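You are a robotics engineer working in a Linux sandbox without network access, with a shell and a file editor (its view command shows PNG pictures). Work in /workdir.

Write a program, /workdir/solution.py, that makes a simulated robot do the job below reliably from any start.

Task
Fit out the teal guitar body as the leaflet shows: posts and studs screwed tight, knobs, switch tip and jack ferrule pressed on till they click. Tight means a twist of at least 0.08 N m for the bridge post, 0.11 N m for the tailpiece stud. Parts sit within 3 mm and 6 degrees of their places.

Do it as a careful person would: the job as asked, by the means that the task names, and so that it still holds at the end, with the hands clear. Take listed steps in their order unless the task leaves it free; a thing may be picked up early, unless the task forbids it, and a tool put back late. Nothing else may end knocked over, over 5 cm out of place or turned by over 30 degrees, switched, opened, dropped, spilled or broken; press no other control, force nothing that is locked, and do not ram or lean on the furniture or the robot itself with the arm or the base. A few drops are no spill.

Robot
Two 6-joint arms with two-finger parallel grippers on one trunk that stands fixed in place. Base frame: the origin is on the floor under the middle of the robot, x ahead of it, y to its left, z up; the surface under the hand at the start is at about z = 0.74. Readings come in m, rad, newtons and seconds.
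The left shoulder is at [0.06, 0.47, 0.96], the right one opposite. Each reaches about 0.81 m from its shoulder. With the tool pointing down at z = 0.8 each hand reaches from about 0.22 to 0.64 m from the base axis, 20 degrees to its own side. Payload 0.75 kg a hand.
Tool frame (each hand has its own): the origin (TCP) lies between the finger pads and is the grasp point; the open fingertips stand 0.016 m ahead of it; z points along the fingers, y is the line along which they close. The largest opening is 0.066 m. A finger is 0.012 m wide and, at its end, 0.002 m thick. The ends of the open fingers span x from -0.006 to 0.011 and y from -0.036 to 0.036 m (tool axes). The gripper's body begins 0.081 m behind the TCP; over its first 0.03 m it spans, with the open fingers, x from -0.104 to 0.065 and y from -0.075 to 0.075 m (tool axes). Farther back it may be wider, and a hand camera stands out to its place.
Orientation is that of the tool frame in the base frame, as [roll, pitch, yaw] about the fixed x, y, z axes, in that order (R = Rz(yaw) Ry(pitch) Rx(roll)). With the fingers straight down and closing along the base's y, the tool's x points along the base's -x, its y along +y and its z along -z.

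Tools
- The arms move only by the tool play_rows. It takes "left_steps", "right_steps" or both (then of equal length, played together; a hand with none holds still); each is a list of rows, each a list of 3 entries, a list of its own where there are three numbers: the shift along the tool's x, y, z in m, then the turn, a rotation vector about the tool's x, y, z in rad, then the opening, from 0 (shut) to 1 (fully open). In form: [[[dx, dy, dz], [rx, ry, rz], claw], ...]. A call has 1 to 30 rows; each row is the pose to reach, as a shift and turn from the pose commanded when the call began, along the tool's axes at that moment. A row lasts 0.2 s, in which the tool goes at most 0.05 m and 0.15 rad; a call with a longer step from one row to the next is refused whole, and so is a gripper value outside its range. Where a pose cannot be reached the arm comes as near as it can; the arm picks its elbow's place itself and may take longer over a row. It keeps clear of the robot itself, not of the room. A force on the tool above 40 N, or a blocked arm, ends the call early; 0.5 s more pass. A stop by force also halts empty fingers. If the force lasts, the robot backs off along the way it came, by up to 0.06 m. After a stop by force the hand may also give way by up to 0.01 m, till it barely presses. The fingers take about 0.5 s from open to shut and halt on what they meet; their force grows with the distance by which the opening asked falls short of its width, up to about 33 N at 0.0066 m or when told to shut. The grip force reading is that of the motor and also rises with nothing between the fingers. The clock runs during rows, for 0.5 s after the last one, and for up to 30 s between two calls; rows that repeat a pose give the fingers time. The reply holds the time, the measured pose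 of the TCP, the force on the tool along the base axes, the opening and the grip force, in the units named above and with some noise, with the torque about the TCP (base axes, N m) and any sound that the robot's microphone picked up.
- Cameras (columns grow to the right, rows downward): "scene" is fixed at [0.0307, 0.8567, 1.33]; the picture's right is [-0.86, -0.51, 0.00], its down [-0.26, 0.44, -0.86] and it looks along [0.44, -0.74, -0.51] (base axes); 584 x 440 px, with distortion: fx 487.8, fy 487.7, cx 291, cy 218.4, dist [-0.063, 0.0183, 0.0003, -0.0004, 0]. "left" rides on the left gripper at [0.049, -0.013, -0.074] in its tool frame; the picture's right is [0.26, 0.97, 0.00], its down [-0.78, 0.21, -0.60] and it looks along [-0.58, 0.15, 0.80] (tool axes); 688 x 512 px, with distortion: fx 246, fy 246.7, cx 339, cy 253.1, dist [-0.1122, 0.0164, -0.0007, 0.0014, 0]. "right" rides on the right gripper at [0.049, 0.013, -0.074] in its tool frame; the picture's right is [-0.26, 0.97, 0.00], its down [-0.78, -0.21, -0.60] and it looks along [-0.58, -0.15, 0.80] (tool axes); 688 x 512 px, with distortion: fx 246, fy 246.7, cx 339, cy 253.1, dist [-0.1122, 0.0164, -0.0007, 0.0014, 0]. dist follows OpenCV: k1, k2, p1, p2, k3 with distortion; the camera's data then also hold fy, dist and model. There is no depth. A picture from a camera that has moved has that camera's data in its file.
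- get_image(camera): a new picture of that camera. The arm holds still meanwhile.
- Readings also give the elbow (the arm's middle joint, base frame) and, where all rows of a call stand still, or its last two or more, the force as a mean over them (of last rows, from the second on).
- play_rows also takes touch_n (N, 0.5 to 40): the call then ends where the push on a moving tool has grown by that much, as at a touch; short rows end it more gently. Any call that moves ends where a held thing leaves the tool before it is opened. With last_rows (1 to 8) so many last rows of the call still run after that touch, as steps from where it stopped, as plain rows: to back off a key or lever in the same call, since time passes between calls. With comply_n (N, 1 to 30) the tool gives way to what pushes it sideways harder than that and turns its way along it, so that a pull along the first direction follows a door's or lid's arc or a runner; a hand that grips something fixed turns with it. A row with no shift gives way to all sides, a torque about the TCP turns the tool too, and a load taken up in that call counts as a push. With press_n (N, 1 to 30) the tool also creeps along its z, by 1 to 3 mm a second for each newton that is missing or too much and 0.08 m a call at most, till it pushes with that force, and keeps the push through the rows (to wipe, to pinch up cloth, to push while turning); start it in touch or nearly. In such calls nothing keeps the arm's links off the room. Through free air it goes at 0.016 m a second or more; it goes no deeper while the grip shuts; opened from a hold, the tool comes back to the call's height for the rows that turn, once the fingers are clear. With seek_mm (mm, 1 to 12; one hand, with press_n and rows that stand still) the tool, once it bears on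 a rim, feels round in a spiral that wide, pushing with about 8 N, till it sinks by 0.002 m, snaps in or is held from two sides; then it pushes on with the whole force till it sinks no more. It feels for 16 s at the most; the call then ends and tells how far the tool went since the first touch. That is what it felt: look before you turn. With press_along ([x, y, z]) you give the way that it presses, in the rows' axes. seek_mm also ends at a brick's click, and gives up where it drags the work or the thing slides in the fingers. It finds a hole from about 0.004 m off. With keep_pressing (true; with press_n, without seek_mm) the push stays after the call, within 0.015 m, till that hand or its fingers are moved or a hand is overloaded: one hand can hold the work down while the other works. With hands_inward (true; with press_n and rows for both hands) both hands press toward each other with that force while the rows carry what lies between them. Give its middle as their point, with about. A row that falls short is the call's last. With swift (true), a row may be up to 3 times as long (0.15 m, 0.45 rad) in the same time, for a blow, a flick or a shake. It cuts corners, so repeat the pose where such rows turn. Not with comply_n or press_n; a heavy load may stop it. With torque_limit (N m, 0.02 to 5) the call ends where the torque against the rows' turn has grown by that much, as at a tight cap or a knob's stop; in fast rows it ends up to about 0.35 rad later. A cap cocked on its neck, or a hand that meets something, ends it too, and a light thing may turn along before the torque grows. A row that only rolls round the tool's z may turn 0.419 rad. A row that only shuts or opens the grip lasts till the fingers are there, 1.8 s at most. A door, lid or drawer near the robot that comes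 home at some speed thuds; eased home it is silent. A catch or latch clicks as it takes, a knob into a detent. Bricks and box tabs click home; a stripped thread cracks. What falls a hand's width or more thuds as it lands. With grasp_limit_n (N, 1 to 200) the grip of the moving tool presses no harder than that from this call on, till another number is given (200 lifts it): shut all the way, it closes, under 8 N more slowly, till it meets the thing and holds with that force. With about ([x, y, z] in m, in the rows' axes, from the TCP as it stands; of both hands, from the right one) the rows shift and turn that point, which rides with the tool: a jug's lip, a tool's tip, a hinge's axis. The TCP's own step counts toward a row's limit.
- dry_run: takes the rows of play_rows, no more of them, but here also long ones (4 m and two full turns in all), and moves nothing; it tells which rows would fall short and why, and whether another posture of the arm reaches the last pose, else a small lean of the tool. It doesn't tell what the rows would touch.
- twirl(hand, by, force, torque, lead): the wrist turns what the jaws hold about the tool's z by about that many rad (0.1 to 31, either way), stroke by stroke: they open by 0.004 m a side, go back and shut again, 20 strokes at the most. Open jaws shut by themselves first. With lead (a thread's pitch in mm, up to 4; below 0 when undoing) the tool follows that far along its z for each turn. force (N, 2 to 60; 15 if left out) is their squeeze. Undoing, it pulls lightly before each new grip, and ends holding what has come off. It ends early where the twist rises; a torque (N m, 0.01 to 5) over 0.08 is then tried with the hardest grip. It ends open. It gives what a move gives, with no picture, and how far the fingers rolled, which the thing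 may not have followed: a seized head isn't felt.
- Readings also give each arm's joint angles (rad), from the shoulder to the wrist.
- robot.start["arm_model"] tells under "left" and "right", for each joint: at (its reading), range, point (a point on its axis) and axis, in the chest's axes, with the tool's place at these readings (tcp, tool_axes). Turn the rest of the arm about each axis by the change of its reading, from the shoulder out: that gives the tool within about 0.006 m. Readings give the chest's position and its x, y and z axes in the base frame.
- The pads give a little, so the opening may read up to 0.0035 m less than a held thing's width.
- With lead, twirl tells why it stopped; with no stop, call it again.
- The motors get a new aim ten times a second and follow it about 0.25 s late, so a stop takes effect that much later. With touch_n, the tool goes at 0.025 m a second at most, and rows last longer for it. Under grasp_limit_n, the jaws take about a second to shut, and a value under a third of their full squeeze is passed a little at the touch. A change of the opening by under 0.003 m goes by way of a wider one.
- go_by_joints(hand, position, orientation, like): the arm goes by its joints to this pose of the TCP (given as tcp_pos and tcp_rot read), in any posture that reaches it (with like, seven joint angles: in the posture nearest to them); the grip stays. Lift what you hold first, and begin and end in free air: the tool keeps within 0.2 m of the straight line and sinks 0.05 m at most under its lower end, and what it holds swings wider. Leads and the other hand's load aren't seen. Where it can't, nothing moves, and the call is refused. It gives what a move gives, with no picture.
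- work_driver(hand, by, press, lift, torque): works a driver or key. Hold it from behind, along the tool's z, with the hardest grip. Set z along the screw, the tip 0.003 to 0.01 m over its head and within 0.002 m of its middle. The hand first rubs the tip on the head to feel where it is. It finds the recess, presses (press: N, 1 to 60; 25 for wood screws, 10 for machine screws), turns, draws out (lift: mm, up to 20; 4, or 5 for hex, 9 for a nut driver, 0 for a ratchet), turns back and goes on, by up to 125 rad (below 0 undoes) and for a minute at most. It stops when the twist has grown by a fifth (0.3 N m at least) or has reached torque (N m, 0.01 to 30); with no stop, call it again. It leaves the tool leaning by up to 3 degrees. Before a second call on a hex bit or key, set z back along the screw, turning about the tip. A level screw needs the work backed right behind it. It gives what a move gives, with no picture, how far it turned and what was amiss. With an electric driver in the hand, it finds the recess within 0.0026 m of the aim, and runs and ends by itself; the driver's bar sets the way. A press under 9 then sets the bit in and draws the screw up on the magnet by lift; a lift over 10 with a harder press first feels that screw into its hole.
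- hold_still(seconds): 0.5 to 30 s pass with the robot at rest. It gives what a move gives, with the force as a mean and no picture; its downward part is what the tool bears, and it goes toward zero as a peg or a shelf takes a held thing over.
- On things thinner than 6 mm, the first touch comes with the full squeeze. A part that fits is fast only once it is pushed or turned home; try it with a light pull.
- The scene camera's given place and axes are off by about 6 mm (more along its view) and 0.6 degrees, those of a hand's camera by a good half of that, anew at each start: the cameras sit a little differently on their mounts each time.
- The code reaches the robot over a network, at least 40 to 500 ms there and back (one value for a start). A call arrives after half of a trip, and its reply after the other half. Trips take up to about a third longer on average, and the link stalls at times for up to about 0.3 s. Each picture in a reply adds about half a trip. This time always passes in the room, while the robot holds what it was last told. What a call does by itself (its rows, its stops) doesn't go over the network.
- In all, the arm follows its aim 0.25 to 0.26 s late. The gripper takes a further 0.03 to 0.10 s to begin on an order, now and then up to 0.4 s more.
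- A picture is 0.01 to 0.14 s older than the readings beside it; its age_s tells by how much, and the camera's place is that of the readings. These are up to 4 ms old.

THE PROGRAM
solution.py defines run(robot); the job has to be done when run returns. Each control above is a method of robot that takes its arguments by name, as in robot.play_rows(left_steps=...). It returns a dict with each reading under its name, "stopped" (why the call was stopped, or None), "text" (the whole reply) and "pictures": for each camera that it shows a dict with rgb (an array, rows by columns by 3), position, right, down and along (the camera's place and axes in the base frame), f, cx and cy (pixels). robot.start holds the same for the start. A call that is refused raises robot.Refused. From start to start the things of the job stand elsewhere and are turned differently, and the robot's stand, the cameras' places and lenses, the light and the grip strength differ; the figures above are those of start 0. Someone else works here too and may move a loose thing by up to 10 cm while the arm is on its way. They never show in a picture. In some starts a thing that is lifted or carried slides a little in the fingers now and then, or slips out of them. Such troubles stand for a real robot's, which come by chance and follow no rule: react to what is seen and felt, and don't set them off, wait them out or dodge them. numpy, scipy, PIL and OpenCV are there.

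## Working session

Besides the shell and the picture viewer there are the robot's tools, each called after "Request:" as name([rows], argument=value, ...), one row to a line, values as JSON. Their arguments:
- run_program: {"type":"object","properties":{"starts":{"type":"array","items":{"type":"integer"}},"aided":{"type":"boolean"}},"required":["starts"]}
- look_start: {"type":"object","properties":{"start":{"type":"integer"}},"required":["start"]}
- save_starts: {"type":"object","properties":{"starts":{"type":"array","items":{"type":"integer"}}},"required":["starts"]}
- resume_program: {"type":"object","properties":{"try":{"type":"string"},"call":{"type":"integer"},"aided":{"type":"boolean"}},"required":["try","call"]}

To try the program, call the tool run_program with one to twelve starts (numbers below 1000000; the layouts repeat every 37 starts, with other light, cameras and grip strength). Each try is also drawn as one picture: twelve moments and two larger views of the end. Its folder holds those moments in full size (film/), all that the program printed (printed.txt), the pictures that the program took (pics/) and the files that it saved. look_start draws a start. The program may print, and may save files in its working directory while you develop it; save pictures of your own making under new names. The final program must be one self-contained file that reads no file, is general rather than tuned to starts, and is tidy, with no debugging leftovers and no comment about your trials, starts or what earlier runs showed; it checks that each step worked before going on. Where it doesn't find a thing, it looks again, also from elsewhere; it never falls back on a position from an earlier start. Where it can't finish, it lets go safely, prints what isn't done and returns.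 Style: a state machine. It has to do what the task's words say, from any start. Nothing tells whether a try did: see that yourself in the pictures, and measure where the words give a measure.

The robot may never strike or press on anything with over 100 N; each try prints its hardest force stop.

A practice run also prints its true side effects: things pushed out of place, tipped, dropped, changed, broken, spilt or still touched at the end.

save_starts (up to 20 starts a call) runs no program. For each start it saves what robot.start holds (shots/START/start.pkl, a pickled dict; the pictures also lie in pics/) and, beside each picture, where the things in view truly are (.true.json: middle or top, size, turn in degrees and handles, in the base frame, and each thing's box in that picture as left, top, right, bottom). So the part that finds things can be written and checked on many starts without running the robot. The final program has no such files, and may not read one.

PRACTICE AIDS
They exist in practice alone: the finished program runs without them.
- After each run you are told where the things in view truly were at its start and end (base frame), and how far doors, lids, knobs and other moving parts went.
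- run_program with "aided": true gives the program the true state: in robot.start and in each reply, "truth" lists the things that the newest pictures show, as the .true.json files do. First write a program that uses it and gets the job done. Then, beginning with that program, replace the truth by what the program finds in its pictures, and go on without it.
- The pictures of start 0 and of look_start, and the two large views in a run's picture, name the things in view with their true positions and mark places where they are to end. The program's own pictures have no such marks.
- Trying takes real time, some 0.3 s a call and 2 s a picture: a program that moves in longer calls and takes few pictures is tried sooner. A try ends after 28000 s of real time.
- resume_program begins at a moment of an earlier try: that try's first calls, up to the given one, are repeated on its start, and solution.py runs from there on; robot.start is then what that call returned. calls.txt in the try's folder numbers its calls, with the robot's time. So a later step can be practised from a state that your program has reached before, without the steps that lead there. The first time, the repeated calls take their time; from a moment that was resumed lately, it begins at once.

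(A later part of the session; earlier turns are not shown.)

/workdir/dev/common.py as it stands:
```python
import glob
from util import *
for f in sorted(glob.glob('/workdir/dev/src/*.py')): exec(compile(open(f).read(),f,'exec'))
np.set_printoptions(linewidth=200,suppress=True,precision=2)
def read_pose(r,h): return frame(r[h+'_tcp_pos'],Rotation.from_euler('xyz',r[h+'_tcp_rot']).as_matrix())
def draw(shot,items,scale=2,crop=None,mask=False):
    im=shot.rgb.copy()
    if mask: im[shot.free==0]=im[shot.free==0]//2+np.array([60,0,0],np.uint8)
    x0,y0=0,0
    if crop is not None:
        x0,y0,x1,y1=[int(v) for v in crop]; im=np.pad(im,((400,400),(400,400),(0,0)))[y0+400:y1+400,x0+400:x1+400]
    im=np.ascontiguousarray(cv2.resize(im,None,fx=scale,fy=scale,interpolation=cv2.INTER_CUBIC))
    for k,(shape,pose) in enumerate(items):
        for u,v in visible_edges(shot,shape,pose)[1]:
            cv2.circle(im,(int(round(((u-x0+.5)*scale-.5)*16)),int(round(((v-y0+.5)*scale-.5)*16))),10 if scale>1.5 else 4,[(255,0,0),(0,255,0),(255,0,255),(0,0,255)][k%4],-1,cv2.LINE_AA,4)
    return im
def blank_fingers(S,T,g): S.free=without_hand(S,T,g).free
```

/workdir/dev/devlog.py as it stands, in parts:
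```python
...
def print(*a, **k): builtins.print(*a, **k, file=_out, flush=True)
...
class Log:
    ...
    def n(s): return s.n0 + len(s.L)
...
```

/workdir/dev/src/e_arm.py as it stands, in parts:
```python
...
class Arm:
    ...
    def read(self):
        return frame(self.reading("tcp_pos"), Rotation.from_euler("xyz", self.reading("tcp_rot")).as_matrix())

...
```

```bash
cd /workdir/dev; cat src/e_arm.py; sed -n 690,708p ../runs/023_start17/calls.txt | cut -c1-250; ls ../runs/023_start17 ../runs/023_start17/film
```

```text
# ---------------------------------------------------------------- the arms

DOWN = np.diag([-1.0, 1, -1])
PAD_END = np.array([FINGER_OFFSET, 0, FINGERTIP])


class Arm:
    """Moves one hand through true poses and takes its pictures."""

    STIFFNESS = np.array([600, 290, 280, 250, 110, 35.0])
    LONGEST = 0.6

    def __init__(self, robot, readings, calibration, name):
        self.robot, self.readings, self.calibration, self.name = robot, readings, calibration, name
        self.side = 1 if name == "left" else -1
        shoulder = np.add(readings["chest position"], readings["arm_model"][name]["point"][1])
        self.linkage = Linkage(shoulder.round(3))
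        self.command, self.opening, self.clicked = self.read(), FULL_GAP, False
        self.mount = inverse(self.read()) @ camera_of(readings["pictures"][name])

    def reading(self, what):
        return np.array(self.readings[f"{self.name}_{what}"], float)

    def read(self):
        return frame(self.reading("tcp_pos"), Rotation.from_euler("xyz", self.reading("tcp_rot")).as_matrix())

    @property
    def pose(self):
        return self.calibration.true_pose(self, self.read())

    @property
    def gap(self):
        return float(self.reading("finger_gap"))

    def joints(self, pose=None):
        """The joint angles as they read now, or as they would read at a true pose."""
        if pose is None:
            return self.linkage.joints(self.read())
        wrist = self.linkage.wrist(pose)
        pose = shifted(pose, wrist * (1, 1, 0) * min(0, self.LONGEST / norm(wrist) - 1))
        return self.linkage.joints(self.calibration.read_pose(self, pose))

    def strain(self, poses):
        """How awkward poses are for the arm; infinite where they are out of its range."""
        q, stretch = self.linkage.joints(poses), self.linkage.stretch(poses)
        shares = np.maximum(0, [(stretch - 0.57) / 0.026, (0.24 - stretch) / 0.08, (abs(q[..., 3]) - 1.2) / 1.2,
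                                (0.6 - q[..., 4]) / 0.3, (q[..., 4] - 1.85) / 0.22, (abs(q[..., 5]) - 2.3) / 0.58])
        return np.where(shares.max(0) < 1, (shares ** 2 + 8 * shares ** 12).sum(0) + 0.1 * abs(q[..., 5]), np.inf)

    def over(self, point, yaw=None, lean=0.0):
        """The pose that points down at a point, leaning away from the shoulder."""
        x, y, _ = point - self.linkage.shoulder
        outward, yaw = np.arctan2(y, x), -0.26 * self.side if yaw is None else yaw
        return frame(point, rot_z(outward) @ rot_y(-lean) @ rot_z(yaw - outward) @ DOWN)

    def call(self, control, **arguments):
        reply = getattr(self.robot, control)(**arguments)
        self.readings.update(reply)
        heard = str(reply.get("heard"))
        self.clicked = (self.clicked or "snap" in heard) and heard.rfind("pop") <= heard.rfind("snap")
        return reply

    def picture(self):
        return Shot(self.robot.get_image(camera=self.name)["pictures"][self.name])

    def look(self):
        shot, pose = self.picture(), self.pose
        shot.camera = pose @ self.mount
        return without_hand(shot, pose, self.gap)

    def find_mount(self):
        """Finds the camera's place on the hand from the outline of the open fingers."""
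        shot = self.picture()
        shot.camera = self.mount
        fit = fit_shape([shot], finger_shape(self.gap), np.eye(4), looseness(5, 0.22),
                        (30, 20, 12, 7, 4, 2, 1.5), self.mount[:3, 3])
        if fit.support > 0.85:
            self.mount = inverse(fit.pose) @ self.mount
        return fit.support > 0.85

    def lags(self, q):
        """By how much an aim must lead each joint: against its weight, and against its friction."""
        tool, points, _ = self.linkage.chain(q)
        reach, forearm = norm((points[3] + tool[:3, 3] - 2 * points[0])[:2]) / 2, norm((points[3] - points[2])[:2])
        return (np.array([0, -0.04 * reach, -0.03 * forearm, 0, 0, 0]),
                np.array([0.0015, 0.003 + 0.021 * reach, 0.005, 0.002, 0.002, 0.002]))

    def aim(self, pose, push=0.0, sinking=1):
        """The command with which the hand sinks (or rises) to a pose and bears down there with a force."""
        q = self.joints(pose)
        weight, friction = self.lags(q)
        give = push * self.linkage.jacobian(q)[2] / self.STIFFNESS
        return self.linkage.tool(q + weight + sinking * friction * np.eye(6)[1] - give)

    def play(self, commands, **options):
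        """Leads the command through the given ones; tells whether it got to the end."""
        for first in range(0, len(commands), 30):
            steps = [inverse(self.command) @ command for command in commands[first:first + 30]]
            rows = [[step[:3, 3].tolist(), rot_vector(step[:3, :3]).tolist(), self.opening / FULL_GAP] for step in steps]
            reply = self.call("play_rows", **{f"{self.name}_steps": rows}, **options)
            if reply["stopped"] or "out of reach" in reply["text"]:
                self.jump(self.aim(self.pose, sinking=0))
                return False
            self.command = commands[first + len(steps) - 1]
        return True

    def slide(self, *commands, step=30 * MM, **options):
        """Leads the command along straight lines."""
        rows = []
        for start, end in zip((self.command, *commands), commands):
            twist = twist_between(start, end)
            count = int(max(norm(twist[:3]) / step, norm(twist[3:]) / 0.145)) + 1
            rows += [twisted(start, twist * k / count) for k in range(1, count)] + [end]
        return self.play(rows, **options)

    def miss(self, pose, point=PAD_END):
        """The twist that is left from the tool to a pose, taken at a point of the tool."""
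        return twist_between(self.pose @ frame(point), pose @ frame(point))

    def rise(self, by, step=12 * MM, way=UP):
        """Takes up the shoulder's slack and goes up."""
        return self.slide(*(self.aim(shifted(self.pose, way * height), sinking=-1) for height in (0, by)), step=step)

    def jump(self, command):
        """Sets the command outright. Rows only ever add to it, and after a stop it is not known exactly."""
        q, s = self.linkage.joints(command), -self.side
        try:
            done = not self.call("go_by_joints", hand=self.name, position=command[:3, 3].tolist(),
                                 orientation=Rotation.from_matrix(command[:3, :3]).as_euler("xyz").tolist(),
                                 like=[s * q[0], q[1], 0.0, q[2], s * q[3], q[4], s * q[5]])["stopped"]
        except self.robot.Refused:
            done = False
        self.command = command if done else self.aim(self.pose, sinking=0)
        return done

    def swing(self, pose):
        """Goes by the joints, through free air."""
        goal = self.joints(pose)
        weight, friction = self.lags(goal)
        command = self.linkage.tool(goal + weight + friction * np.sign(goal - self.joints()))
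        return self.jump(command) or self.slide(command) and self.jump(command)

    def grip(self, opening, **options):
        self.opening = float(np.clip(opening, 0, FULL_GAP))
        return self.play([self.command], **options)

    def roll(self, angle, axis, opening, pace, **options):
        """Sets the fingers and turns them about a line through the wrist; tells why it stopped early, if it did."""
        def turned(by):
            return twisted(np.eye(4), np.r_[0, 0, 0, by * axis], -self.linkage.HAND * UP)
        before, self.opening = self.joints()[5], opening
        turns = np.linspace(0, angle, min(30, int(abs(angle) / pace) + 2))
        rows = [[turned(by)[:3, 3].round(7).tolist(), (by * axis).tolist(), opening / FULL_GAP] for by in turns]
        stop = self.call("play_rows", **{f"{self.name}_steps": rows}, **options)["stopped"] or ""
        self.command = self.command @ turned(self.joints()[5] - before if stop else angle)
        if stop:
            self.jump(self.command if "torque" in stop else self.aim(self.pose, sinking=0))
        return stop

    def travel(self, goal, relief, points, margin):
        """Goes up, across and down to a pose, so that the tool's points clear the relief by a margin."""
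        start, shares = self.pose, np.linspace(0, 1, 81)
        first, last = self.linkage.joints(start), self.linkage.joints(goal)
        path = np.array([self.linkage.tool(first + share * (last - first)) for share in shares])
        path[:, :3, 3] = start[:3, 3] + shares[:, None] * (goal - start)[:3, 3]
        turn = max(norm(twist_between(a, b)[3:]) for a, b in zip(path, path[1:]))
        stride = int(np.clip(min(0.135 / (turn + 1e-6), 80 * 36 * MM / (norm((goal - start)[:3, 3]) + 1e-6)), 1, 80))
        path[:, 2, 3] += np.maximum(0, relief.overlap(points, path) + margin)
        path[-1, 2, 3] = max(path[-1, 2, 3], goal[2, 3] + 12 * MM)
        path[:, 2, 3] = maximum_filter1d(path[:, 2, 3], 4 * stride + 1)
        rising = [self.aim(pose, sinking=-1) for pose in (start, path[0], path[0]) if path[0, 2, 3] > start[2, 3] + 5 * MM]
        across = [self.aim(pose, sinking=0) for pose in path[::-stride][::-1]]
        sinking = [self.aim(shifted(goal, UP * height)) for height in np.array([60, 35, 18, 7, 0]) * MM
                   if height <= path[-1, 2, 3] - goal[2, 3] + 1e-6]
        return self.slide(*rising, *across, self.aim(path[-1], sinking=-0.5), *sinking, step=45 * MM)


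def camera_of(picture):
    left, _, right = np.linalg.svd(np.array([picture["right"], picture["down"], picture["along"]], float).T)
    return frame(picture["position"], left @ right)


# ---------------------------------------------------------------- room for the hands

class Relief:
    """The height of everything on the table, as a raster, and widened by several margins."""

    LOW, CELL, SIZE = np.array([0.0, -0.9]), 1.5 * MM, (700, 1200)
    MARGINS = {1: 30.0, 2: 1.5, 4: 0.4, 7: 0.15}    # cells, and the cost of coming that near

    def __init__(self):
        self.heights = np.full(self.SIZE, TABLE, np.float32)
        self.fill(rectangle((0.335, 1.32)), 0.835)      # the robot's own stand

    def cells(self, points):
        return np.clip(((points[..., :2] - self.LOW) / self.CELL).round().astype(np.int32), 0, np.subtract(self.SIZE, 1))

    def fill(self, outline, height):
        cv2.fillPoly(self.heights, [np.ascontiguousarray(self.cells(outline)[:, ::-1], np.int32)], float(height))

    def add(self, points):
        """Raises the area that the points span to the highest of them."""
        cells = self.cells(points)
        (top, left), (bottom, right) = cells.min(0), cells.max(0) + 1
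        outline = cv2.convexHull(np.ascontiguousarray((cells - (top, left))[:, ::-1], np.int32))
        area = cv2.fillPoly(np.zeros((bottom - top, right - left), np.float32), [outline], float(points[:, 2].max()))
        self.heights[top:bottom, left:right] = np.maximum(self.heights[top:bottom, left:right], area)

    def buries(self, points):
        """The share of the points that lie under the surface."""
        cells = self.cells(points)
        return (self.heights[cells[..., 0], cells[..., 1]] > points[..., 2]).mean(-1)

    @cached_property
    def layers(self):
        discs = [cv2.getStructuringElement(cv2.MORPH_ELLIPSE, (2 * n + 1, 2 * n + 1)) for n in self.MARGINS]
        return np.dstack([cv2.dilate(self.heights, disc) for disc in discs])

    def depths(self, points, poses):
        """For each pose and margin, how deep the deepest of the points lies."""
        placed = points @ np.swapaxes(poses[:, :3, :3], 1, 2) + poses[:, None, :3, 3]
        cells = self.cells(placed)
        return (self.layers[cells[..., 0], cells[..., 1]] - placed[..., 2:].astype(np.float32)).max(1)

    def overlap(self, points, poses):
        return self.depths(points, poses)[:, -1]

    def cost(self, points, poses):
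        """The fingertips may just reach the floor; anything deeper counts."""
        depths = np.maximum(self.depths(points, poses) / MM - 2, 0)
        return np.minimum(depths, 1) @ list(self.MARGINS.values()) + depths[:, 0]


def way_out(tool):
    """The steepest way up that keeps a part midway between the fingers, for a unit of height."""
    closing = tool[:3, 1]
    return (UP - closing * closing[2]) / max(0.3, 1 - closing[2] ** 2)


def hand_points(opening):
    """Points on the lower side of a hand, in the tool's frame."""
    corners = np.array([[(4.9, 0, 16), (-4.9, 0, 16), (-4.9, 2, 16), (4.9, 2, 16)],
                        [(21, 4.5, -38), (-24.5, 5.3, -38), (-18, 26, -38), (21, 26, -38)]], float)
    corners = np.concatenate([corners, (corners + np.roll(corners, 1, 1)) / 2], 1)
    finger = np.concatenate([corners[0] + share * (corners[1] - corners[0]) for share in np.linspace(0, 1, 7) ** 1.5])
    finger = finger * MM + (FINGER_OFFSET, opening / 2, 0)
    housing = [(x, y, -72) for x in (-108, -70, -35, 0, 35) for y in (-78, -40, 0, 40, 78) if x > -50 or abs(y) < 50]
    housing += [(68, y, -64) for y in (-35, 0, 35)]
    return np.r_[finger, finger * (1, -1, 1), np.array(housing) * MM]


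690 1294.2 s go_by_joints
691 1298.5 s play_rows
692 1298.6 s get_image
693 1300.1 s play_rows
694 1301.1 s play_rows
695 1302.2 s play_rows
696 1303.0 s play_rows
697 1303.8 s play_rows
698 1304.7 s play_rows
699 1305.5 s play_rows
700 1306.4 s play_rows
701 1307.2 s play_rows
702 1308.0 s play_rows
703 1308.9 s play_rows
704 1309.7 s play_rows
705 1311.3 s play_rows
706 1313.3 s play_rows
707 1315.4 s play_rows
708 1316.6 s play_rows
../runs/023_start17:
calls.txt
film
film.png
log.pkl
out.txt
pics
printed.txt
snaps.pkl
solution.py

../runs/023_start17/film:
00_0s.png
01_67s.png
02_140s.png
03_241s.png
04_338s.png
05_533s.png
06_734s.png
07_1065s.png
08_1245s.png
09_1559s.png
10_1822s.png
11_2175s.png
```

```bash
cd /workdir/dev; python3 v.py 023_start17 680,692 1.0 2 400
```

```text
(no output)
```

View /tmp/a.png

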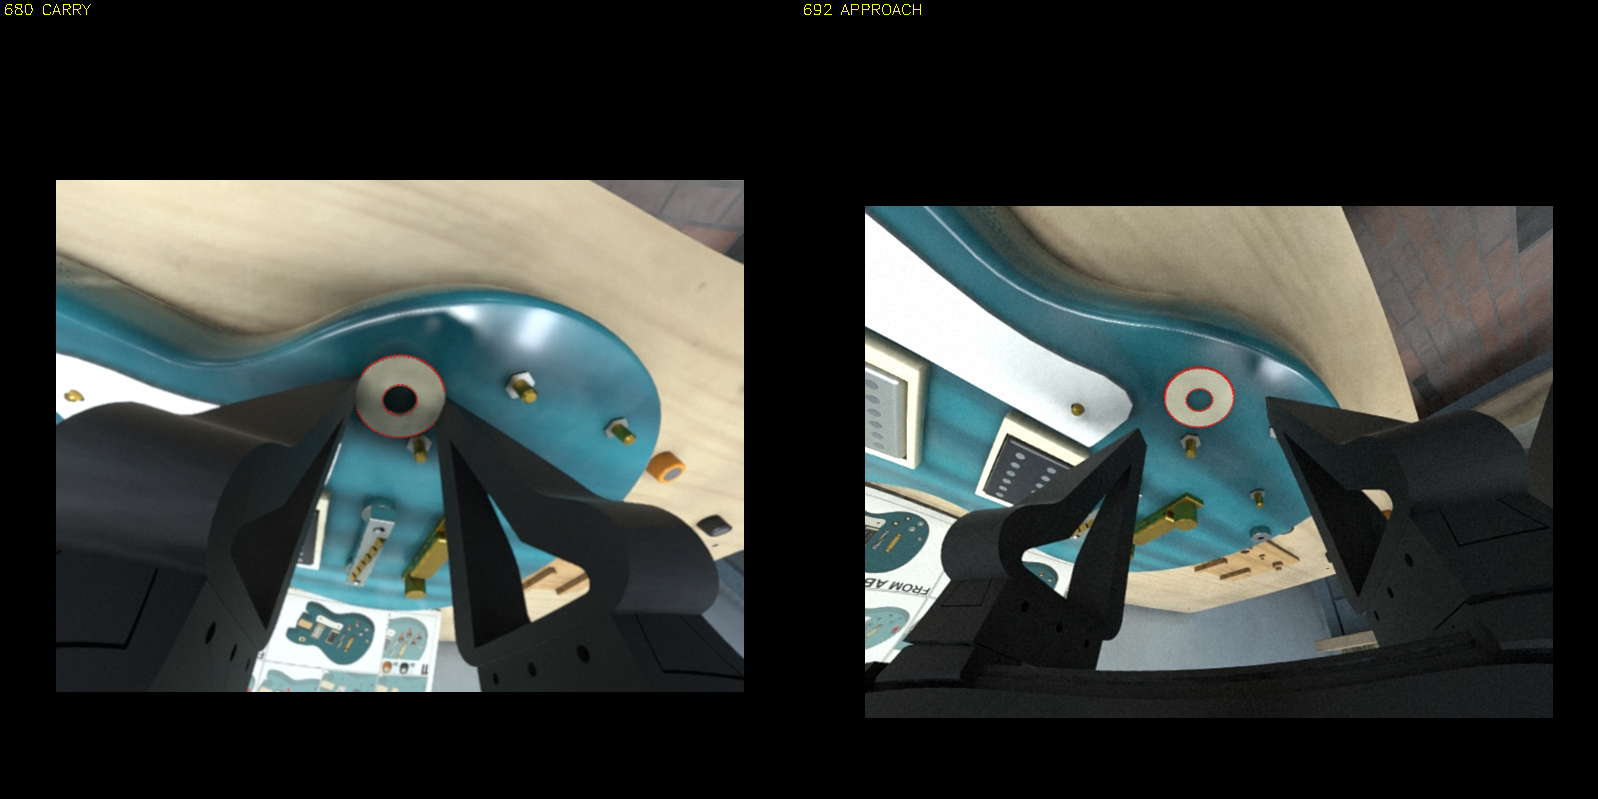

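```bash
cd /workdir/dev; cat src/d_parts.py | sed -n '1,330p'
```

```text
# ---------------------------------------------------------------- the parts

@dataclass
class Grip:
    """Where the fingertips go on a part (mm), its width there, and the heading of the tool's x."""
    point: tuple
    width: float
    heading: float = 0.0
    cost: float = 0.0
    seats: bool = True          # whether the part can be seated when held so


@dataclass(eq=False)
class Kind:
    name: str
    shape: Shape
    face: float                 # the height in mm of the level edges by which it is spotted
    period: float               # the turn after which it looks the same; 0 for a round part
    grips: list
    support: float              # the share of its edges that a clear sighting confirms
    light: tuple = (0, 9)       # the range of its brightness against its surroundings
    yellow: tuple = (-9, 9)     # the range of its yellowness
    shelf: float = TABLE        # the height on which it is laid out
    waists: tuple = ()          # the heights and widths in mm by which a stepped part can be gripped when it lies

    @cached_property
    def height(self):
        return self.shape.corners[:, 2].max()

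    @cached_property
    def radius(self):
        return norm(self.shape.corners[:, :2], axis=1).max()

    @cached_property
    def middle(self):
        return UP * self.height / 2

    @cached_property
    def filling(self):
        """Points all through the solid."""
        corners = self.shape.corners
        points = np.random.default_rng(0).uniform(corners.min(0), corners.max(0), (1500, 3))
        return points[self.shape.holds(points, -0.4)][:250]

    @cached_property
    def turns(self):
        """The turns that leave it as it was."""
        return np.array([spun(angle) for angle in np.arange(0, 2 * np.pi - 1e-6, self.period or np.pi / 12)])

    def attitudes(self):
        """Turns that bring each of its distinct sides to the top."""
        for tilt in np.radians(np.arange(0, 181, 15)):
            count = 2 * round(np.sin(tilt) * self.period / np.radians(30))
            for turn in np.linspace(0, self.period, max(1, count), endpoint=False):
                yield rot_y(tilt) @ rot_z(turn)


def pickup_shape(dot_weight):
    shape = Shape().box((37.6, 69.6), (0, 24), weights=(0.4, 0.4, 0)).loop(rectangle((36.4, 67.8)), 24.8)
    for x in (-9, 9):
        for y in np.arange(-2.5, 3) * 10.3:
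            shape.circle(2.35, 25, (x, y), dot_weight)
    return shape


def ring_shape():
    shape, outside, window = Shape(), rectangle((46.7, 89.7)), rectangle((39.2, 71.2))
    for side in (1, -1):
        shape.box((3.75, 89.7), (0, 8), (side * 21.475, 0), (0, 0, 0))
        shape.box((46.7, 9.25), (0, 8), (0, side * 40.225), (0, 0, 0))
    for corner in outside:
        shape.line((*corner, 0), (*corner, 8), 0.4)
    return shape.loop(outside, 8).loop(outside, 0, 0.4).loop(window, 8).loop(window, 0, 0.4)


def bridge_shape():
    shape = Shape().box((12.9, 91.2), (0, 9.9), weights=(0.3, 0.3, 1))
    for k in np.arange(-2.5, 3):
        shape.box((5.7, 8.9), (9.9, 11), (1.4 * k, 10.25 * k), (0.4, 0, 0.2))
        shape.box((1.5, 6), (11, 13), (1.4 * k, 10.25 * k), (0, 0, 0))
    return shape.circle(3.2, 9.9, (0, 37), 2).circle(3.2, 9.9, (0, -37), 2)


def tailpiece_shape():
    shape = Shape().box((16.8, 101.7), (0, 4.1), weights=(1, 1, 0.7))
    shape.box((17.5, 58), (4.1, 9.3), weights=(0.2, 0.3, 0.5)).box((13, 54), (9.3, 11.5), weights=(0, 0, 0))
    return shape.circle(4.9, 4.1, (0, 41)).circle(4.9, 4.1, (0, -41))


def guard_shape():
    outline = [(-72.1, 23.7), (-75.6, 3.6), (-76.9, -6.3), (-76, -12.6), (-72.9, -18.2), (-66.3, -21.5), (-57.1, -21.8),
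               (-47.1, -19.7), (-37.2, -17.3), (-25.7, -16), (-14.2, -15.5), (-2.8, -16.1), (8.6, -17.4), (20.1, -19.7),
               (31.5, -22), (42.9, -23.5), (54.3, -24.1), (64.3, -22.9), (70.3, -20.1), (74.9, -15.6), (77.3, -9.1),
               (77.3, -2.1), (74.6, 7.7), (68.3, 23.7)]
    shape = Shape(spacing=2).box((154, 47.5), (0, 2.9), weights=(0, 0, 0)).loop(outline, 3, change=BRIGHTER)
    return shape.circle(2.6, 3, (-55, 2.5), 2).circle(2.6, 3, (55, -2.5), 2)


def knob_shape():
    shape = Shape().cone((12.3, 11.45), (0, 14.2), weights=(0.7, 1, 0.8)).circle(3.2, 0, weight=2)
    return shape.cone(7.6, (14.2, 15.3), weights=(0, 0, 1))


def post_shape():
    shape = Shape().cone(3.8, (0, 11.5), weights=(0.2, 0.5, 0)).cone(9.6, (11.5, 18.6), weights=(0.2, 0.3, 1))
    return shape.cone(2.2, (18.6, 29.1), weights=(0, 0.7, 0.7))


def stud_shape():
    shape = Shape().cone(3.9, (0, 16.6), weights=(0.5, 1, 0))
    return shape.cone(8.4, (16.6, 30.7), weights=(1, 1, 0)).circle(8.2, 30.8)


def ferrule_shape():
    shape = Shape().cone(6, (0, 11.3), weights=(0.2, 0.3, 0))
    return shape.cone(9.6, (11.3, 20), weights=(0.2, 0.3, 1)).circle(2.9, 20, change=DARKER)


class TipShape(Shape):
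    """A cone under a dome."""

    RADIUS, CENTRE = 5.4, 13 * UP

    def __init__(self):
        super().__init__()
        self.cone((4.3, self.RADIUS), (0, 13), weights=(1, 1, 0)).cone((self.RADIUS, 2), (13, 18), weights=(0, 0, 0))

    def outlines(self, eye):
        sight = (eye / MM - self.CENTRE) / norm(eye / MM - self.CENTRE)
        normals = around(1, 24)[:, :2] @ np.linalg.svd(sight[None])[2][1:]
        normals = self.RADIUS * normals[normals[:, 2] > -0.2]
        return super().outlines(eye) + [self.rows(self.CENTRE + normals, np.cross(sight, normals) * np.pi / 12, 1)]


def washer_shape():
    return Shape().cone(16.7, (0, 1.6), weights=(0.2, 0, 1)).circle(6.4, 1.6)


def rack_shape():
    shape = Shape(spacing=3).box((34, 170), (0, 20), weights=(0.3, 0, 0.4))
    for y in (-66, -22, 22, 66):
        shape.circle(4.2, 20, (0, y), 2, DARKER)
    return shape


def tray_shape():
    """The tray with its holders, in the frame of the pickguard that lies on it."""
    shape = Shape().box((172, 142), (-17, -11), (0, -40)).box((11, 64), (-11, 0), (-36, -2))
    shape.box((11, 64), (-11, 0), (36, -2)).cone(12, (-11, 3), (53, -80))
    return shape.cone(4, (-11, 5), (0, -80)).cone(9, (-11, -1), (-58, -80))


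def bar_grips(width, z, offset):
    return [Grip((0, y, z), width, np.pi / 2, abs(y) / 20) for y in (0, -offset, offset)]


SILVERY, GOLDEN = (-9, 0.17), (0.33, 9)
POST = Kind("bridge post", post_shape(), 18.6, 0, [Grip((0, 0, 12.5), 19)], 0.75, yellow=SILVERY,
            waists=((15, 19), (4, 7.6)))
STUD = Kind("tailpiece stud", stud_shape(), 31, 0, [Grip((0, 0, 20), 17)], 0.75, yellow=GOLDEN,
            waists=((23.5, 17), (7, 7.8)))
FERRULE = Kind("jack ferrule", ferrule_shape(), 20, 0, [Grip((0, 0, 16), 20)], 0.75, yellow=SILVERY,
               waists=((15.5, 20), (4, 12)))
TIP = Kind("switch tip", TipShape(), 13, 0, [Grip((0, 0, 6), 10)], 0.72, (0.75, 9), (-9, 0.35))
VOLUME_KNOB = Kind("amber knob", knob_shape(), 14.75, 0, [Grip((0, 0, 4), 24)], 0.75, yellow=GOLDEN)
TONE_KNOB = Kind("black knob", knob_shape(), 14.75, 0, [Grip((0, 0, 4), 24)], 0.75, (0, 0.8), (-9, 0.25))
WASHER = Kind("switch washer", washer_shape(), 1.6, 0, [Grip((0, 0, -1.3), 33)], 0.8, (0.95, 9), shelf=TABLE + 16 * MM)
GUARD = Kind("pickguard", guard_shape(), 3, 2 * np.pi, [Grip((-12, 4, -0.6), 39, turn) for turn in (0, np.pi)], 0.8,
             shelf=TABLE + 17 * MM)
BLACK_PICKUP = Kind("black pickup", pickup_shape(0.6), 25, np.pi, bar_grips(38, 17.5, 22), 0.65, (0, 0.6))
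SILVER_PICKUP = Kind("silver pickup", pickup_shape(0.1), 25, np.pi, bar_grips(38, 17.5, 22), 0.6, (0.7, 9), SILVERY)
RING = Kind("pickup ring", ring_shape(), 8, np.pi,
            bar_grips(47, 2, 30) + [Grip((0, y, 2), 9, 0, 2, False) for y in (-40.3, 40.3)], 0.8, (0.85, 9))
BRIDGE = Kind("bridge", bridge_shape(), 9.9, np.pi, bar_grips(14, 2.5, 24), 0.75, yellow=(-9, 0.3))
TAILPIECE = Kind("tailpiece", tailpiece_shape(), 4.1, np.pi, bar_grips(18, 2.5, 20), 0.7, yellow=GOLDEN)
RACK = Kind("rack", rack_shape(), 20, np.pi, [], 0.7)
TRAY = tray_shape()


class Fixing(Enum):
    LAID = auto()       # it only lies in its place
    GUIDED = auto()     # it slides into or over something
    PRESSED = auto()
    SCREWED = auto()


@dataclass
class Thread:
    """The height (mm) of a screw's base where its thread begins, the twist (N m) that is tight, and the grip for turning."""
    start: float
    torque: float
    grip: Grip
    pitch: float = 1.25


@dataclass(eq=False)
class Step:
    """A part's place on the body, and the heights (mm) of its base where it meets its seat and when it is home."""
    kind: Kind
    at: tuple
    entry: float
    home: float
    fixing: Fixing
    thread: Thread = None

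    @property
    def leeway(self):
        """How many mm over its home a part may seem to stand that is in its seat but not fast yet."""
        return 2.7 + (self.thread.start - self.home if self.thread else 5 * (self.fixing is Fixing.PRESSED))

    def seat(self, height=None):
        return frame(np.array([*self.at, self.home if height is None else height]) * MM)

    def standing(self, pose):
        """How many mm over its home the part stands at a pose in the body's frame; infinite if it is off its seat."""
        kind = self.kind
        x, y, z = (apply(pose, kind.middle) - apply(self.seat(), kind.middle)) / MM
        turn = abs(wrapped(yaw_of(pose), kind.period)) if kind.period else 0
        return z if np.hypot(x, y) < 2.6 and tilt_of(pose) < 0.1 and turn < 0.06 and z > -4 else np.inf


LEAFLET = [
    *(Step(POST, at, 0, -11.2, Fixing.SCREWED, Thread(-6, 0.08, Grip((0, 0, 14.2), 20))) for at in POST_HOLES),
    Step(TAILPIECE, np.mean(STUD_HOLES, 0), 0, 0, Fixing.LAID),
    *(Step(STUD, at, 4.6, -11.8, Fixing.SCREWED, Thread(-4, 0.11, Grip((0, 0, 26.5), 17))) for at in STUD_HOLES),
    Step(BRIDGE, np.mean(POST_HOLES, 0), 17.6, 6.7, Fixing.GUIDED),
    Step(BLACK_PICKUP, CAVITIES[0], 0, -15, Fixing.GUIDED),
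    Step(SILVER_PICKUP, CAVITIES[1], 0, -15, Fixing.GUIDED),
    *(Step(RING, at, 9.5, 0, Fixing.GUIDED) for at in CAVITIES),
    Step(GUARD, np.mean(GUARD_PINS, 0), 5.9, 0, Fixing.GUIDED),
    Step(FERRULE, JACK_HOLE, 0, -11.5, Fixing.PRESSED),
    Step(WASHER, SWITCH, 3.9, 0, Fixing.GUIDED),
    Step(TIP, SWITCH, 14.5, 5.7, Fixing.PRESSED),
    *(Step(TONE_KNOB, at, 11.5, 2.3, Fixing.PRESSED) for at in TONE_POTS),
    *(Step(VOLUME_KNOB, at, 11.5, 2.3, Fixing.PRESSED) for at in VOLUME_POTS),
]


# ---------------------------------------------------------------- spotting parts

class Patch:
    """A level rectangle of the room as a raster whose cells are a whole number of mm wide."""

    def __init__(self, low, high, coarseness=1):
        self.low, self.coarseness, self.cell = np.array(low, float), coarseness, coarseness * MM
        self.size = tuple(cv2.getOptimalDFTSize(round(n)) for n in (np.array(high) - low) / self.cell)

    def spectrum(self, shots, height):
        """The transform of the edges on which the shots agree at a height, as complex numbers of doubled direction."""
        fine = np.moveaxis(np.indices(np.multiply(self.size, self.coarseness)), 0, -1) - (self.coarseness - 1) / 2
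        points = np.dstack([self.low + fine * MM, np.full(fine.shape[:2], height)]).astype(np.float32)
        total, weights = 0, 3.0
        for shot in shots:
            pixels, sight = shot.project(points), shot.camera[:3, 3] - points
            seen = cv2.erode(shot.shows(pixels).astype(np.uint8), np.ones((3, 3)))
            weight = seen * (sight[..., 2] / (sight ** 2).sum(2)) ** 4
            image = cv2.GaussianBlur(sample(shot.image, pixels), (0, 0), 0.7)
            edges = ((cv2.Sobel(image, -1, 0, 1) / 8 + 1j * cv2.Sobel(image, -1, 1, 0) / 8) ** 2).sum(2)
            total = total + weight * edges / (abs(edges) + cv2.GaussianBlur(abs(edges), (0, 0), 2) + 4.0 ** 2)
            weights = weights + weight
        edges = (total / weights).reshape(self.size[0], self.coarseness, self.size[1], -1).mean((1, 3))
        return fft2((edges - 0.8 * gaussian_filter(edges, 4)).astype(np.complex64))

    def matches(self, spectra, points, tangents, weights, span):
        """For each turn of some edges, as seen from above, the map of how well they match."""
        for yaw in np.arange(0, span + 1e-6, 2.5 * self.cell / norm(points[:, :2], axis=1).max()):
            cells = (points @ rot_z(yaw).T / self.cell).round().astype(int)
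            normals = (tangents[:, 1] - 1j * tangents[:, 0]) * np.exp(1j * yaw)
            template = np.zeros(self.size, np.complex64)
            np.add.at(template, (cells[:, 0], cells[:, 1]), weights * normals ** 2 / (abs(normals) + 1e-9))
            template /= np.maximum(abs(template), self.cell)
            yield yaw, ifft2(spectra * fft2(template / abs(template).sum() ** 0.6).conj()).real

    def peaks(self, scores, count):
        """The cells and places of the highest peaks of a map."""
        cells = np.argwhere((scores == cv2.dilate(scores, np.ones((13, 13)))) & (scores > 0.1))
        cells = sorted(map(tuple, cells), key=lambda cell: -scores[cell])[:count]
        return [(cell, self.low + np.array(cell) * self.cell) for cell in cells]


def spot_upright(shots, patch, kind, floor):
    """The likeliest poses of parts of a kind that stand upright on a floor."""
    table = kind.shape.edges(UP)
    weights = table[:, 9] * (abs(table[:, 2] / MM - kind.face) < 0.6)
    spectrum = patch.spectrum(shots, floor + kind.face * MM)
    best, yaws = np.zeros(patch.size, np.float32), np.zeros(patch.size)
    for yaw, scores in patch.matches(spectrum, table[:, :3], table[:, 3:6], weights, kind.period):
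        yaws[scores > best], best = yaw, np.maximum(best, scores)
    return [frame((*place, floor), rot_z(yaws[cell])) for cell, place in patch.peaks(best, 4 if kind.period else 8)]


def spot_fallen(shots, kind, relief):
    """Likely poses of a part that may lie anyhow, best first: its looks from all sides are matched under each camera."""
    coarseness = int(1 + kind.radius / 0.035)
    views = [(shot, Patch(shot.camera[:2, 3] - (0.09, 0.12), shot.camera[:2, 3] + (0.15, 0.12), coarseness), level)
             for shot in shots for level in np.linspace(TABLE, FACE, 3) + kind.height / 2]
    spectra, guesses = np.array([patch.spectrum([shot], level) for shot, patch, level in views]), []
    for attitude in kind.attitudes():
        table = kind.shape.evened().edges(kind.middle + attitude[2])
        points, tangents = (table[:, :3] - kind.middle) @ attitude.T, table[:, 3:6] @ attitude.T
        best, yaws = np.zeros(spectra.shape, np.float32), np.zeros(spectra.shape, np.float32)
        for yaw, scores in views[0][1].matches(spectra, points, tangents, table[:, 9], 2 * np.pi):
            yaws[scores > best], best = yaw, np.maximum(best, scores)
        for (shot, patch, level), scores, turns in zip(views, best, yaws):
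            for cell, place in patch.peaks(scores, 2):
                sight = (shot.camera[:3, 3] - (*place, level)) / norm(shot.camera[:3, 3] - (*place, level))
                pose = frame((*place, level), rot(np.cross(UP, sight)) @ rot_z(turns[cell]) @ attitude) @ frame(-kind.middle)
                shifts = np.arange(-16, 17, 2)[:, None] * MM * sight
                lowest = np.argmax(relief.buries(apply(pose, kind.filling) + shifts[:, None]) < 0.05)
                if lowest:
                    guesses.append((scores[cell], shifted(pose, shifts[lowest])))
    return [pose for _, pose in sorted(guesses, key=lambda guess: -guess[0])]


def colour_at(shots, points):
    """The median colour of some points over the shots that show them."""
    colours = [sample(shot.image, pixels)[shot.shows(pixels)] for shot in shots for pixels in [shot.project(points)]]
    colours = np.concatenate(colours)
    return np.median(colours, axis=0) + (1, 0, 0) if len(colours) else np.array([1.0, 0, 0])


def colour_misfit(shots, kind, pose):
    """How far the colour at a pose lies outside the ranges of a kind."""
    outer = kind.filling[norm(kind.filling[:, :2], axis=1) > (0 if kind.period else 0.7 * kind.radius)]
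    light, _, yellow = colour_at(shots, apply(pose, outer))
    beside = colour_at(shots, pose[:3, 3] + around(kind.radius + 15 * MM))[0]
    return sum(abs(value - np.clip(value, *limits))
               for value, limits in ((light / beside, kind.light), (yellow / light, kind.yellow)))
```

```bash
cd /workdir/dev; cat > t14.py <<'EOF'
import sys,glob,re
step=sys.argv[2] if len(sys.argv)>2 else '12'
for d in sorted(glob.glob('../runs/'+sys.argv[1])):
    try: t=open(d+'/out.txt').read()
    except: continue
    for m in re.finditer(r'^STEP '+step+r' .*?(?=^STEP |\Z)',t,re.S|re.M):
        s=m.group(0)
        for k in re.finditer(r'plan (\w+) cost (\S+) gcost \S+ lean (\d+).*?\n(.*?)gap (\S+) (\S+)\n(.*?)(?= PLAN|\Z)',s,re.S):
            sinks=re.findall(r'sink\[[^\]]*\] (\[[^\]]*\]) F (\[[^\]]*\])',k.group(4))
            insp=re.findall(r'inspect (\w+) (\[[^\]]*\])',k.group(7))
            print(d[8:],k.group(1),'lean',k.group(3),len(sinks),sinks[-1:] ,'gap',k.group(5),k.group(6),insp[:1])
EOF
python3 t14.py '02[0-3]*'
```

```text
020_start8 left lean 0 4 [('[ 0.6 -0.7 -0.1  0. ]', '[1 0 3]')] gap 30.6 23.2 [('True', '[-0.8  0.2 -0.5  0.3 -2.6  0.3]')]
020_start8 right lean 0 11 [('[ 0.8  0.4  1.9 -0.2]', '[ -5 -10  11]')] gap 29.5 24.2 [('True', '[ 1.1 -0.1 -0.1  0.  -0.1 -0.1]')]
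021_start0 left lean 0 3 [('[-0.4  0.2 -0.8 -0.1]', '[-4  1  1]')] gap 31.6 33.1 [('True', '[-2.8  0.2 -0.5 -0.3 -2.6 -0.2]')]
021_start0 right lean 12 12 [('[-0.2 -0.2  2.7  0.3]', '[ 8 14  8]')] gap 29.2 33.4 [('True', '[-0.9 -0.2 -0.1  0.  -0.1 -0.5]')]
021_start11 left lean 0 3 [('[ 0.1 -0.1  0.7  0.2]', '[-2  0  3]')] gap 31.6 22.8 [('True', '[-0.1  0.1 -0.2  0.  -0.2  0. ]')]
021_start11 right lean 20 4 [('[ 0.8 -0.   0.5  0.1]', '[3 7 3]')] gap 29.7 22.6 [('True', '[ 4.4  0.1 -0.7 -0.   1.6  0.2]')]
021_start5 left lean 0 6 [('[ 0.5  0.2 -0.8  0.1]', '[-3  0  1]')] gap 31.7 32.9 [('True', '[-0.1  0.2 -0.1 -0.  -0.1  0. ]')]
021_start5 right lean 20 12 [('[ 0.3  0.5  2.4 -0.2]', '[1 4 8]')] gap 29.3 33.1 [('True', '[-4.1 -0.1 -1.5  1.   0.8 -3.4]')]
021_start5 right lean 16 12 [('[0.6 0.2 1.9 0.2]', '[3 2 8]')] gap 29.3 33.2 [('True', '[-1.6 -0.1 -0.  -0.1  0.   0.9]')]
021_start7 left lean 0 3 [('[ 0.2 -0.7  1.  -0. ]', '[0 0 3]')] gap 31.7 32.9 [('True', '[-0.5  0.2 -0.2  0.1 -0.1  0. ]')]
021_start7 right lean 4 12 [('[ 0.9  0.3  2.  -0.4]', '[ 5  4 12]')] gap 31.7 33.2 [('True', '[-0.2 -0.1 -0.1  0.  -0.1 -0.3]')]
021_start9 left lean 0 3 [('[-0.6 -0.6  0.4 -0.1]', '[-1  1  4]')] gap 31.9 30.4 [('True', '[ 1.2  0.2 -0.1 -0.1 -0.1 -0.1]')]
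021_start9 right lean 8 12 [('[0.1 0.5 2.3 0.3]', '[ 1  3 15]')] gap 29.5 29.9 [('True', '[ 2.6 -0.3 -0.5  0.7 -3.8 -1.1]')]
022_start10 left lean 0 4 [('[0.7 0.4 0.2 0. ]', '[1 0 1]')] gap 29.6 33.1 [('True', '[ 1.8  0.  -0.1 -0.1 -0.1  0. ]')]
022_start10 right lean 12 12 [('[ 0.3  0.6  2.1 -0.3]', '[-3 -6  8]')] gap 29.3 32.7 [('False', '[0. 0. 0. 0. 0. 0.]')]
022_start12 left lean 20 5 [('[ 0.7  0.4 -0.6  0.1]', '[-3  1  2]')] gap 30.0 33.2 [('True', '[ 2.3  0.7 -0.1  0.1  0.1 -0.5]')]
022_start13 left lean 0 4 [('[-0.4 -0.6 -0.7  0.2]', '[-4  1  4]')] gap 31.9 33.3 [('True', '[-0.   0.1 -0.3 -0.  -0.3  0. ]')]
022_start13 right lean 12 12 [('[ 0.4  0.   2.  -0.3]', '[ 3  4 13]')] gap 29.7 33.2 [('True', '[ 0.3  0.1  0.3 -0.  -3.1  0.7]')]
022_start14 left lean 0 4 [('[0.1 0.3 0.3 0.1]', '[ 2 -1  2]')] gap 31.4 25.9 [('True', '[-0.4  0.2 -0.2 -0.1 -0.2 -0.1]')]
022_start14 right lean 4 5 [('[ 0.6  0.4  1.2 -0.1]', '[-1 -4 10]')] gap 31.8 27.2 [('True', '[ 1.1 -0.   0.   0.  -0.  -0. ]')]
022_start15 left lean 24 3 [('[-0.7 -0.6 -1.  -0.1]', '[-4 -1  3]')] gap 32.0 33.0 [('True', '[-0.7  0.1 -0.1  0.2 -0.1 -4. ]')]
022_start15 left lean 24 7 [('[-0.2  0.1  1.5 -0.2]', '[-2  1  6]')] gap 29.6 32.7 [('True', '[  6.5   0.2  -0.2   0.3 -22.7   2.3]')]
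022_start15 left lean 24 6 [('[ 1.  -0.7  1.4 -0. ]', '[-4  3  6]')] gap 29.2 33.0 [('True', '[ 0.2  0.   0.1  0.   0.1 -0.1]')]
022_start15 left lean 24 5 [('[ 0.5 -0.5  1.3 -0.1]', '[-4  3  6]')] gap 29.2 33.2 [('True', '[-4.1  0.2  1.3  0.4  1.1  3.1]')]
022_start2 left lean 28 4 [('[0.7 0.4 0.1 0.1]', '[-1  1  4]')] gap 29.5 32.9 [('True', '[-0.2  0.1 -0.  -0.  -0.1  1.2]')]
022_start6 left lean 0 3 [('[-0.   0.8  1.1  0.1]', '[1 0 2]')] gap 30.6 31.4 [('True', '[-0.5  0.2 -0.3 -0.  -0.3 -0. ]')]
022_start6 right lean 12 10 [('[ 0.5  0.8  1.8 -0.2]', '[-1 -1 11]')] gap 29.6 32.3 [('True', '[-0.6 -0.   0.  -0.1  0.1  0.6]')]
022_start8 left lean 0 3 [('[-0.  -0.2 -0.3 -0.1]', '[-2  0  2]')] gap 30.6 23.6 [('True', '[ 0.7  0.1 -0.1 -0.1 -0.1 -0. ]')]
022_start8 right lean 0 12 [('[0.5 1.2 2.3 0.1]', '[ 1  3 10]')] gap 29.5 23.8 [('True', '[-0.2 -0.2 -0.1  0.  -0.1 -0.1]')]
023_start14 left lean 0 3 [('[ 0.5  0.8  1.  -0.1]', '[ 1 -1  3]')] gap 31.4 26.9 [('True', '[-0.2  0.1 -0.2 -0.1 -0.2 -0.1]')]
023_start14 right lean 4 11 [('[ 0.4  0.6  1.9 -0.4]', '[0 1 9]')] gap 29.6 27.3 [('True', '[-0.1 -0.  -0.1  0.1 -0.2 -0.2]')]
023_start16 left lean 0 3 [('[ 0.6  0.1  0.1 -0.1]', '[-3  1  3]')] gap 31.0 21.9 [('True', '[-0.3  0.2 -0.9 -0.7 -2.6 -0.1]')]
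023_start16 right lean 4 12 [('[0.6 0.9 2.  0.2]', '[ 6 10 12]')] gap 29.8 22.3 [('True', '[-0.8  0.  -0.1  0.  -0.1 -0.1]')]
023_start17 left lean 0 3 [('[-0.2  0.1  0.5  0.2]', '[-1  1  3]')] gap 31.7 27.7 [('True', '[ 0.1  0.1 -0.  -0.1 -0.1 -0. ]')]
023_start17 right lean 12 12 [('[0.1 0.  2.3 0. ]', '[-2 -5  7]')] gap 0.0 21.6 []
023_start18 left lean 0 3 [('[-0.8 -0.3  0.3  0.1]', '[-2  0  3]')] gap 31.7 33.5 [('True', '[ 0.   0.1 -0.2  0.  -0.2  0. ]')]
023_start18 right lean 8 12 [('[ 0.1  0.2  2.3 -0.1]', '[-3 -8  8]')] gap 31.7 32.7 [('True', '[-0.5 -0.3 -0.1  0.  -0.1 -0.5]')]
023_start19 left lean 0 4 [('[-0.7  0.  -1.2  0.2]', '[3 0 1]')] gap 30.7 33.0 [('True', '[-0.2  0.1 -0.2  0.  -0.1 -0. ]')]
023_start19 right lean 4 12 [('[ 0.5  0.4  2.  -0. ]', '[ 4  3 11]')] gap 29.5 33.0 [('True', '[-0.4 -0.2 -0.2  0.  -0.2 -0.3]')]
023_start20 left lean 28 9 [('[ 1.1 -0.5  0.6 -0.1]', '[-3  1  3]')] gap 29.6 32.8 [('True', '[-1.   0.1 -0.1  0.  -0.2 -0.3]')]
023_start21 left lean 0 3 [('[-0.1  0.1  0.5 -0.1]', '[-1  0  3]')] gap 30.8 29.5 [('True', '[-0.1  0.1 -0.2 -0.  -0.2  0. ]')]
023_start21 right lean 0 11 [('[-0.3  0.8  2.   0.2]', '[-3 -2 10]')] gap 29.7 28.9 [('True', '[ 0.3 -0.1 -0.7 -0.3 -6.1 -0.2]')]
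023_start22 left lean 28 3 [('[ 0.7 -0.6  0.9  0.1]', '[ 0 -1  3]')] gap 29.4 24.2 [('True', '[-1.2  0.2  0.   0.   0.1 -0.9]')]
023_start23 left lean 20 3 [('[-0.4 -0.2  0.4 -0.2]', '[0 0 2]')] gap 30.0 29.0 [('True', '[ 0.1  0.4 -0.1 -0.  -0.2  0.9]')]
023_start52 left lean 28 4 [('[-0.4 -0.1 -1.1 -0.1]', '[-6 -2  3]')] gap 32.0 24.0 [('True', '[ 0.   0.  -0.   0.1  0.  -1.6]')]
```

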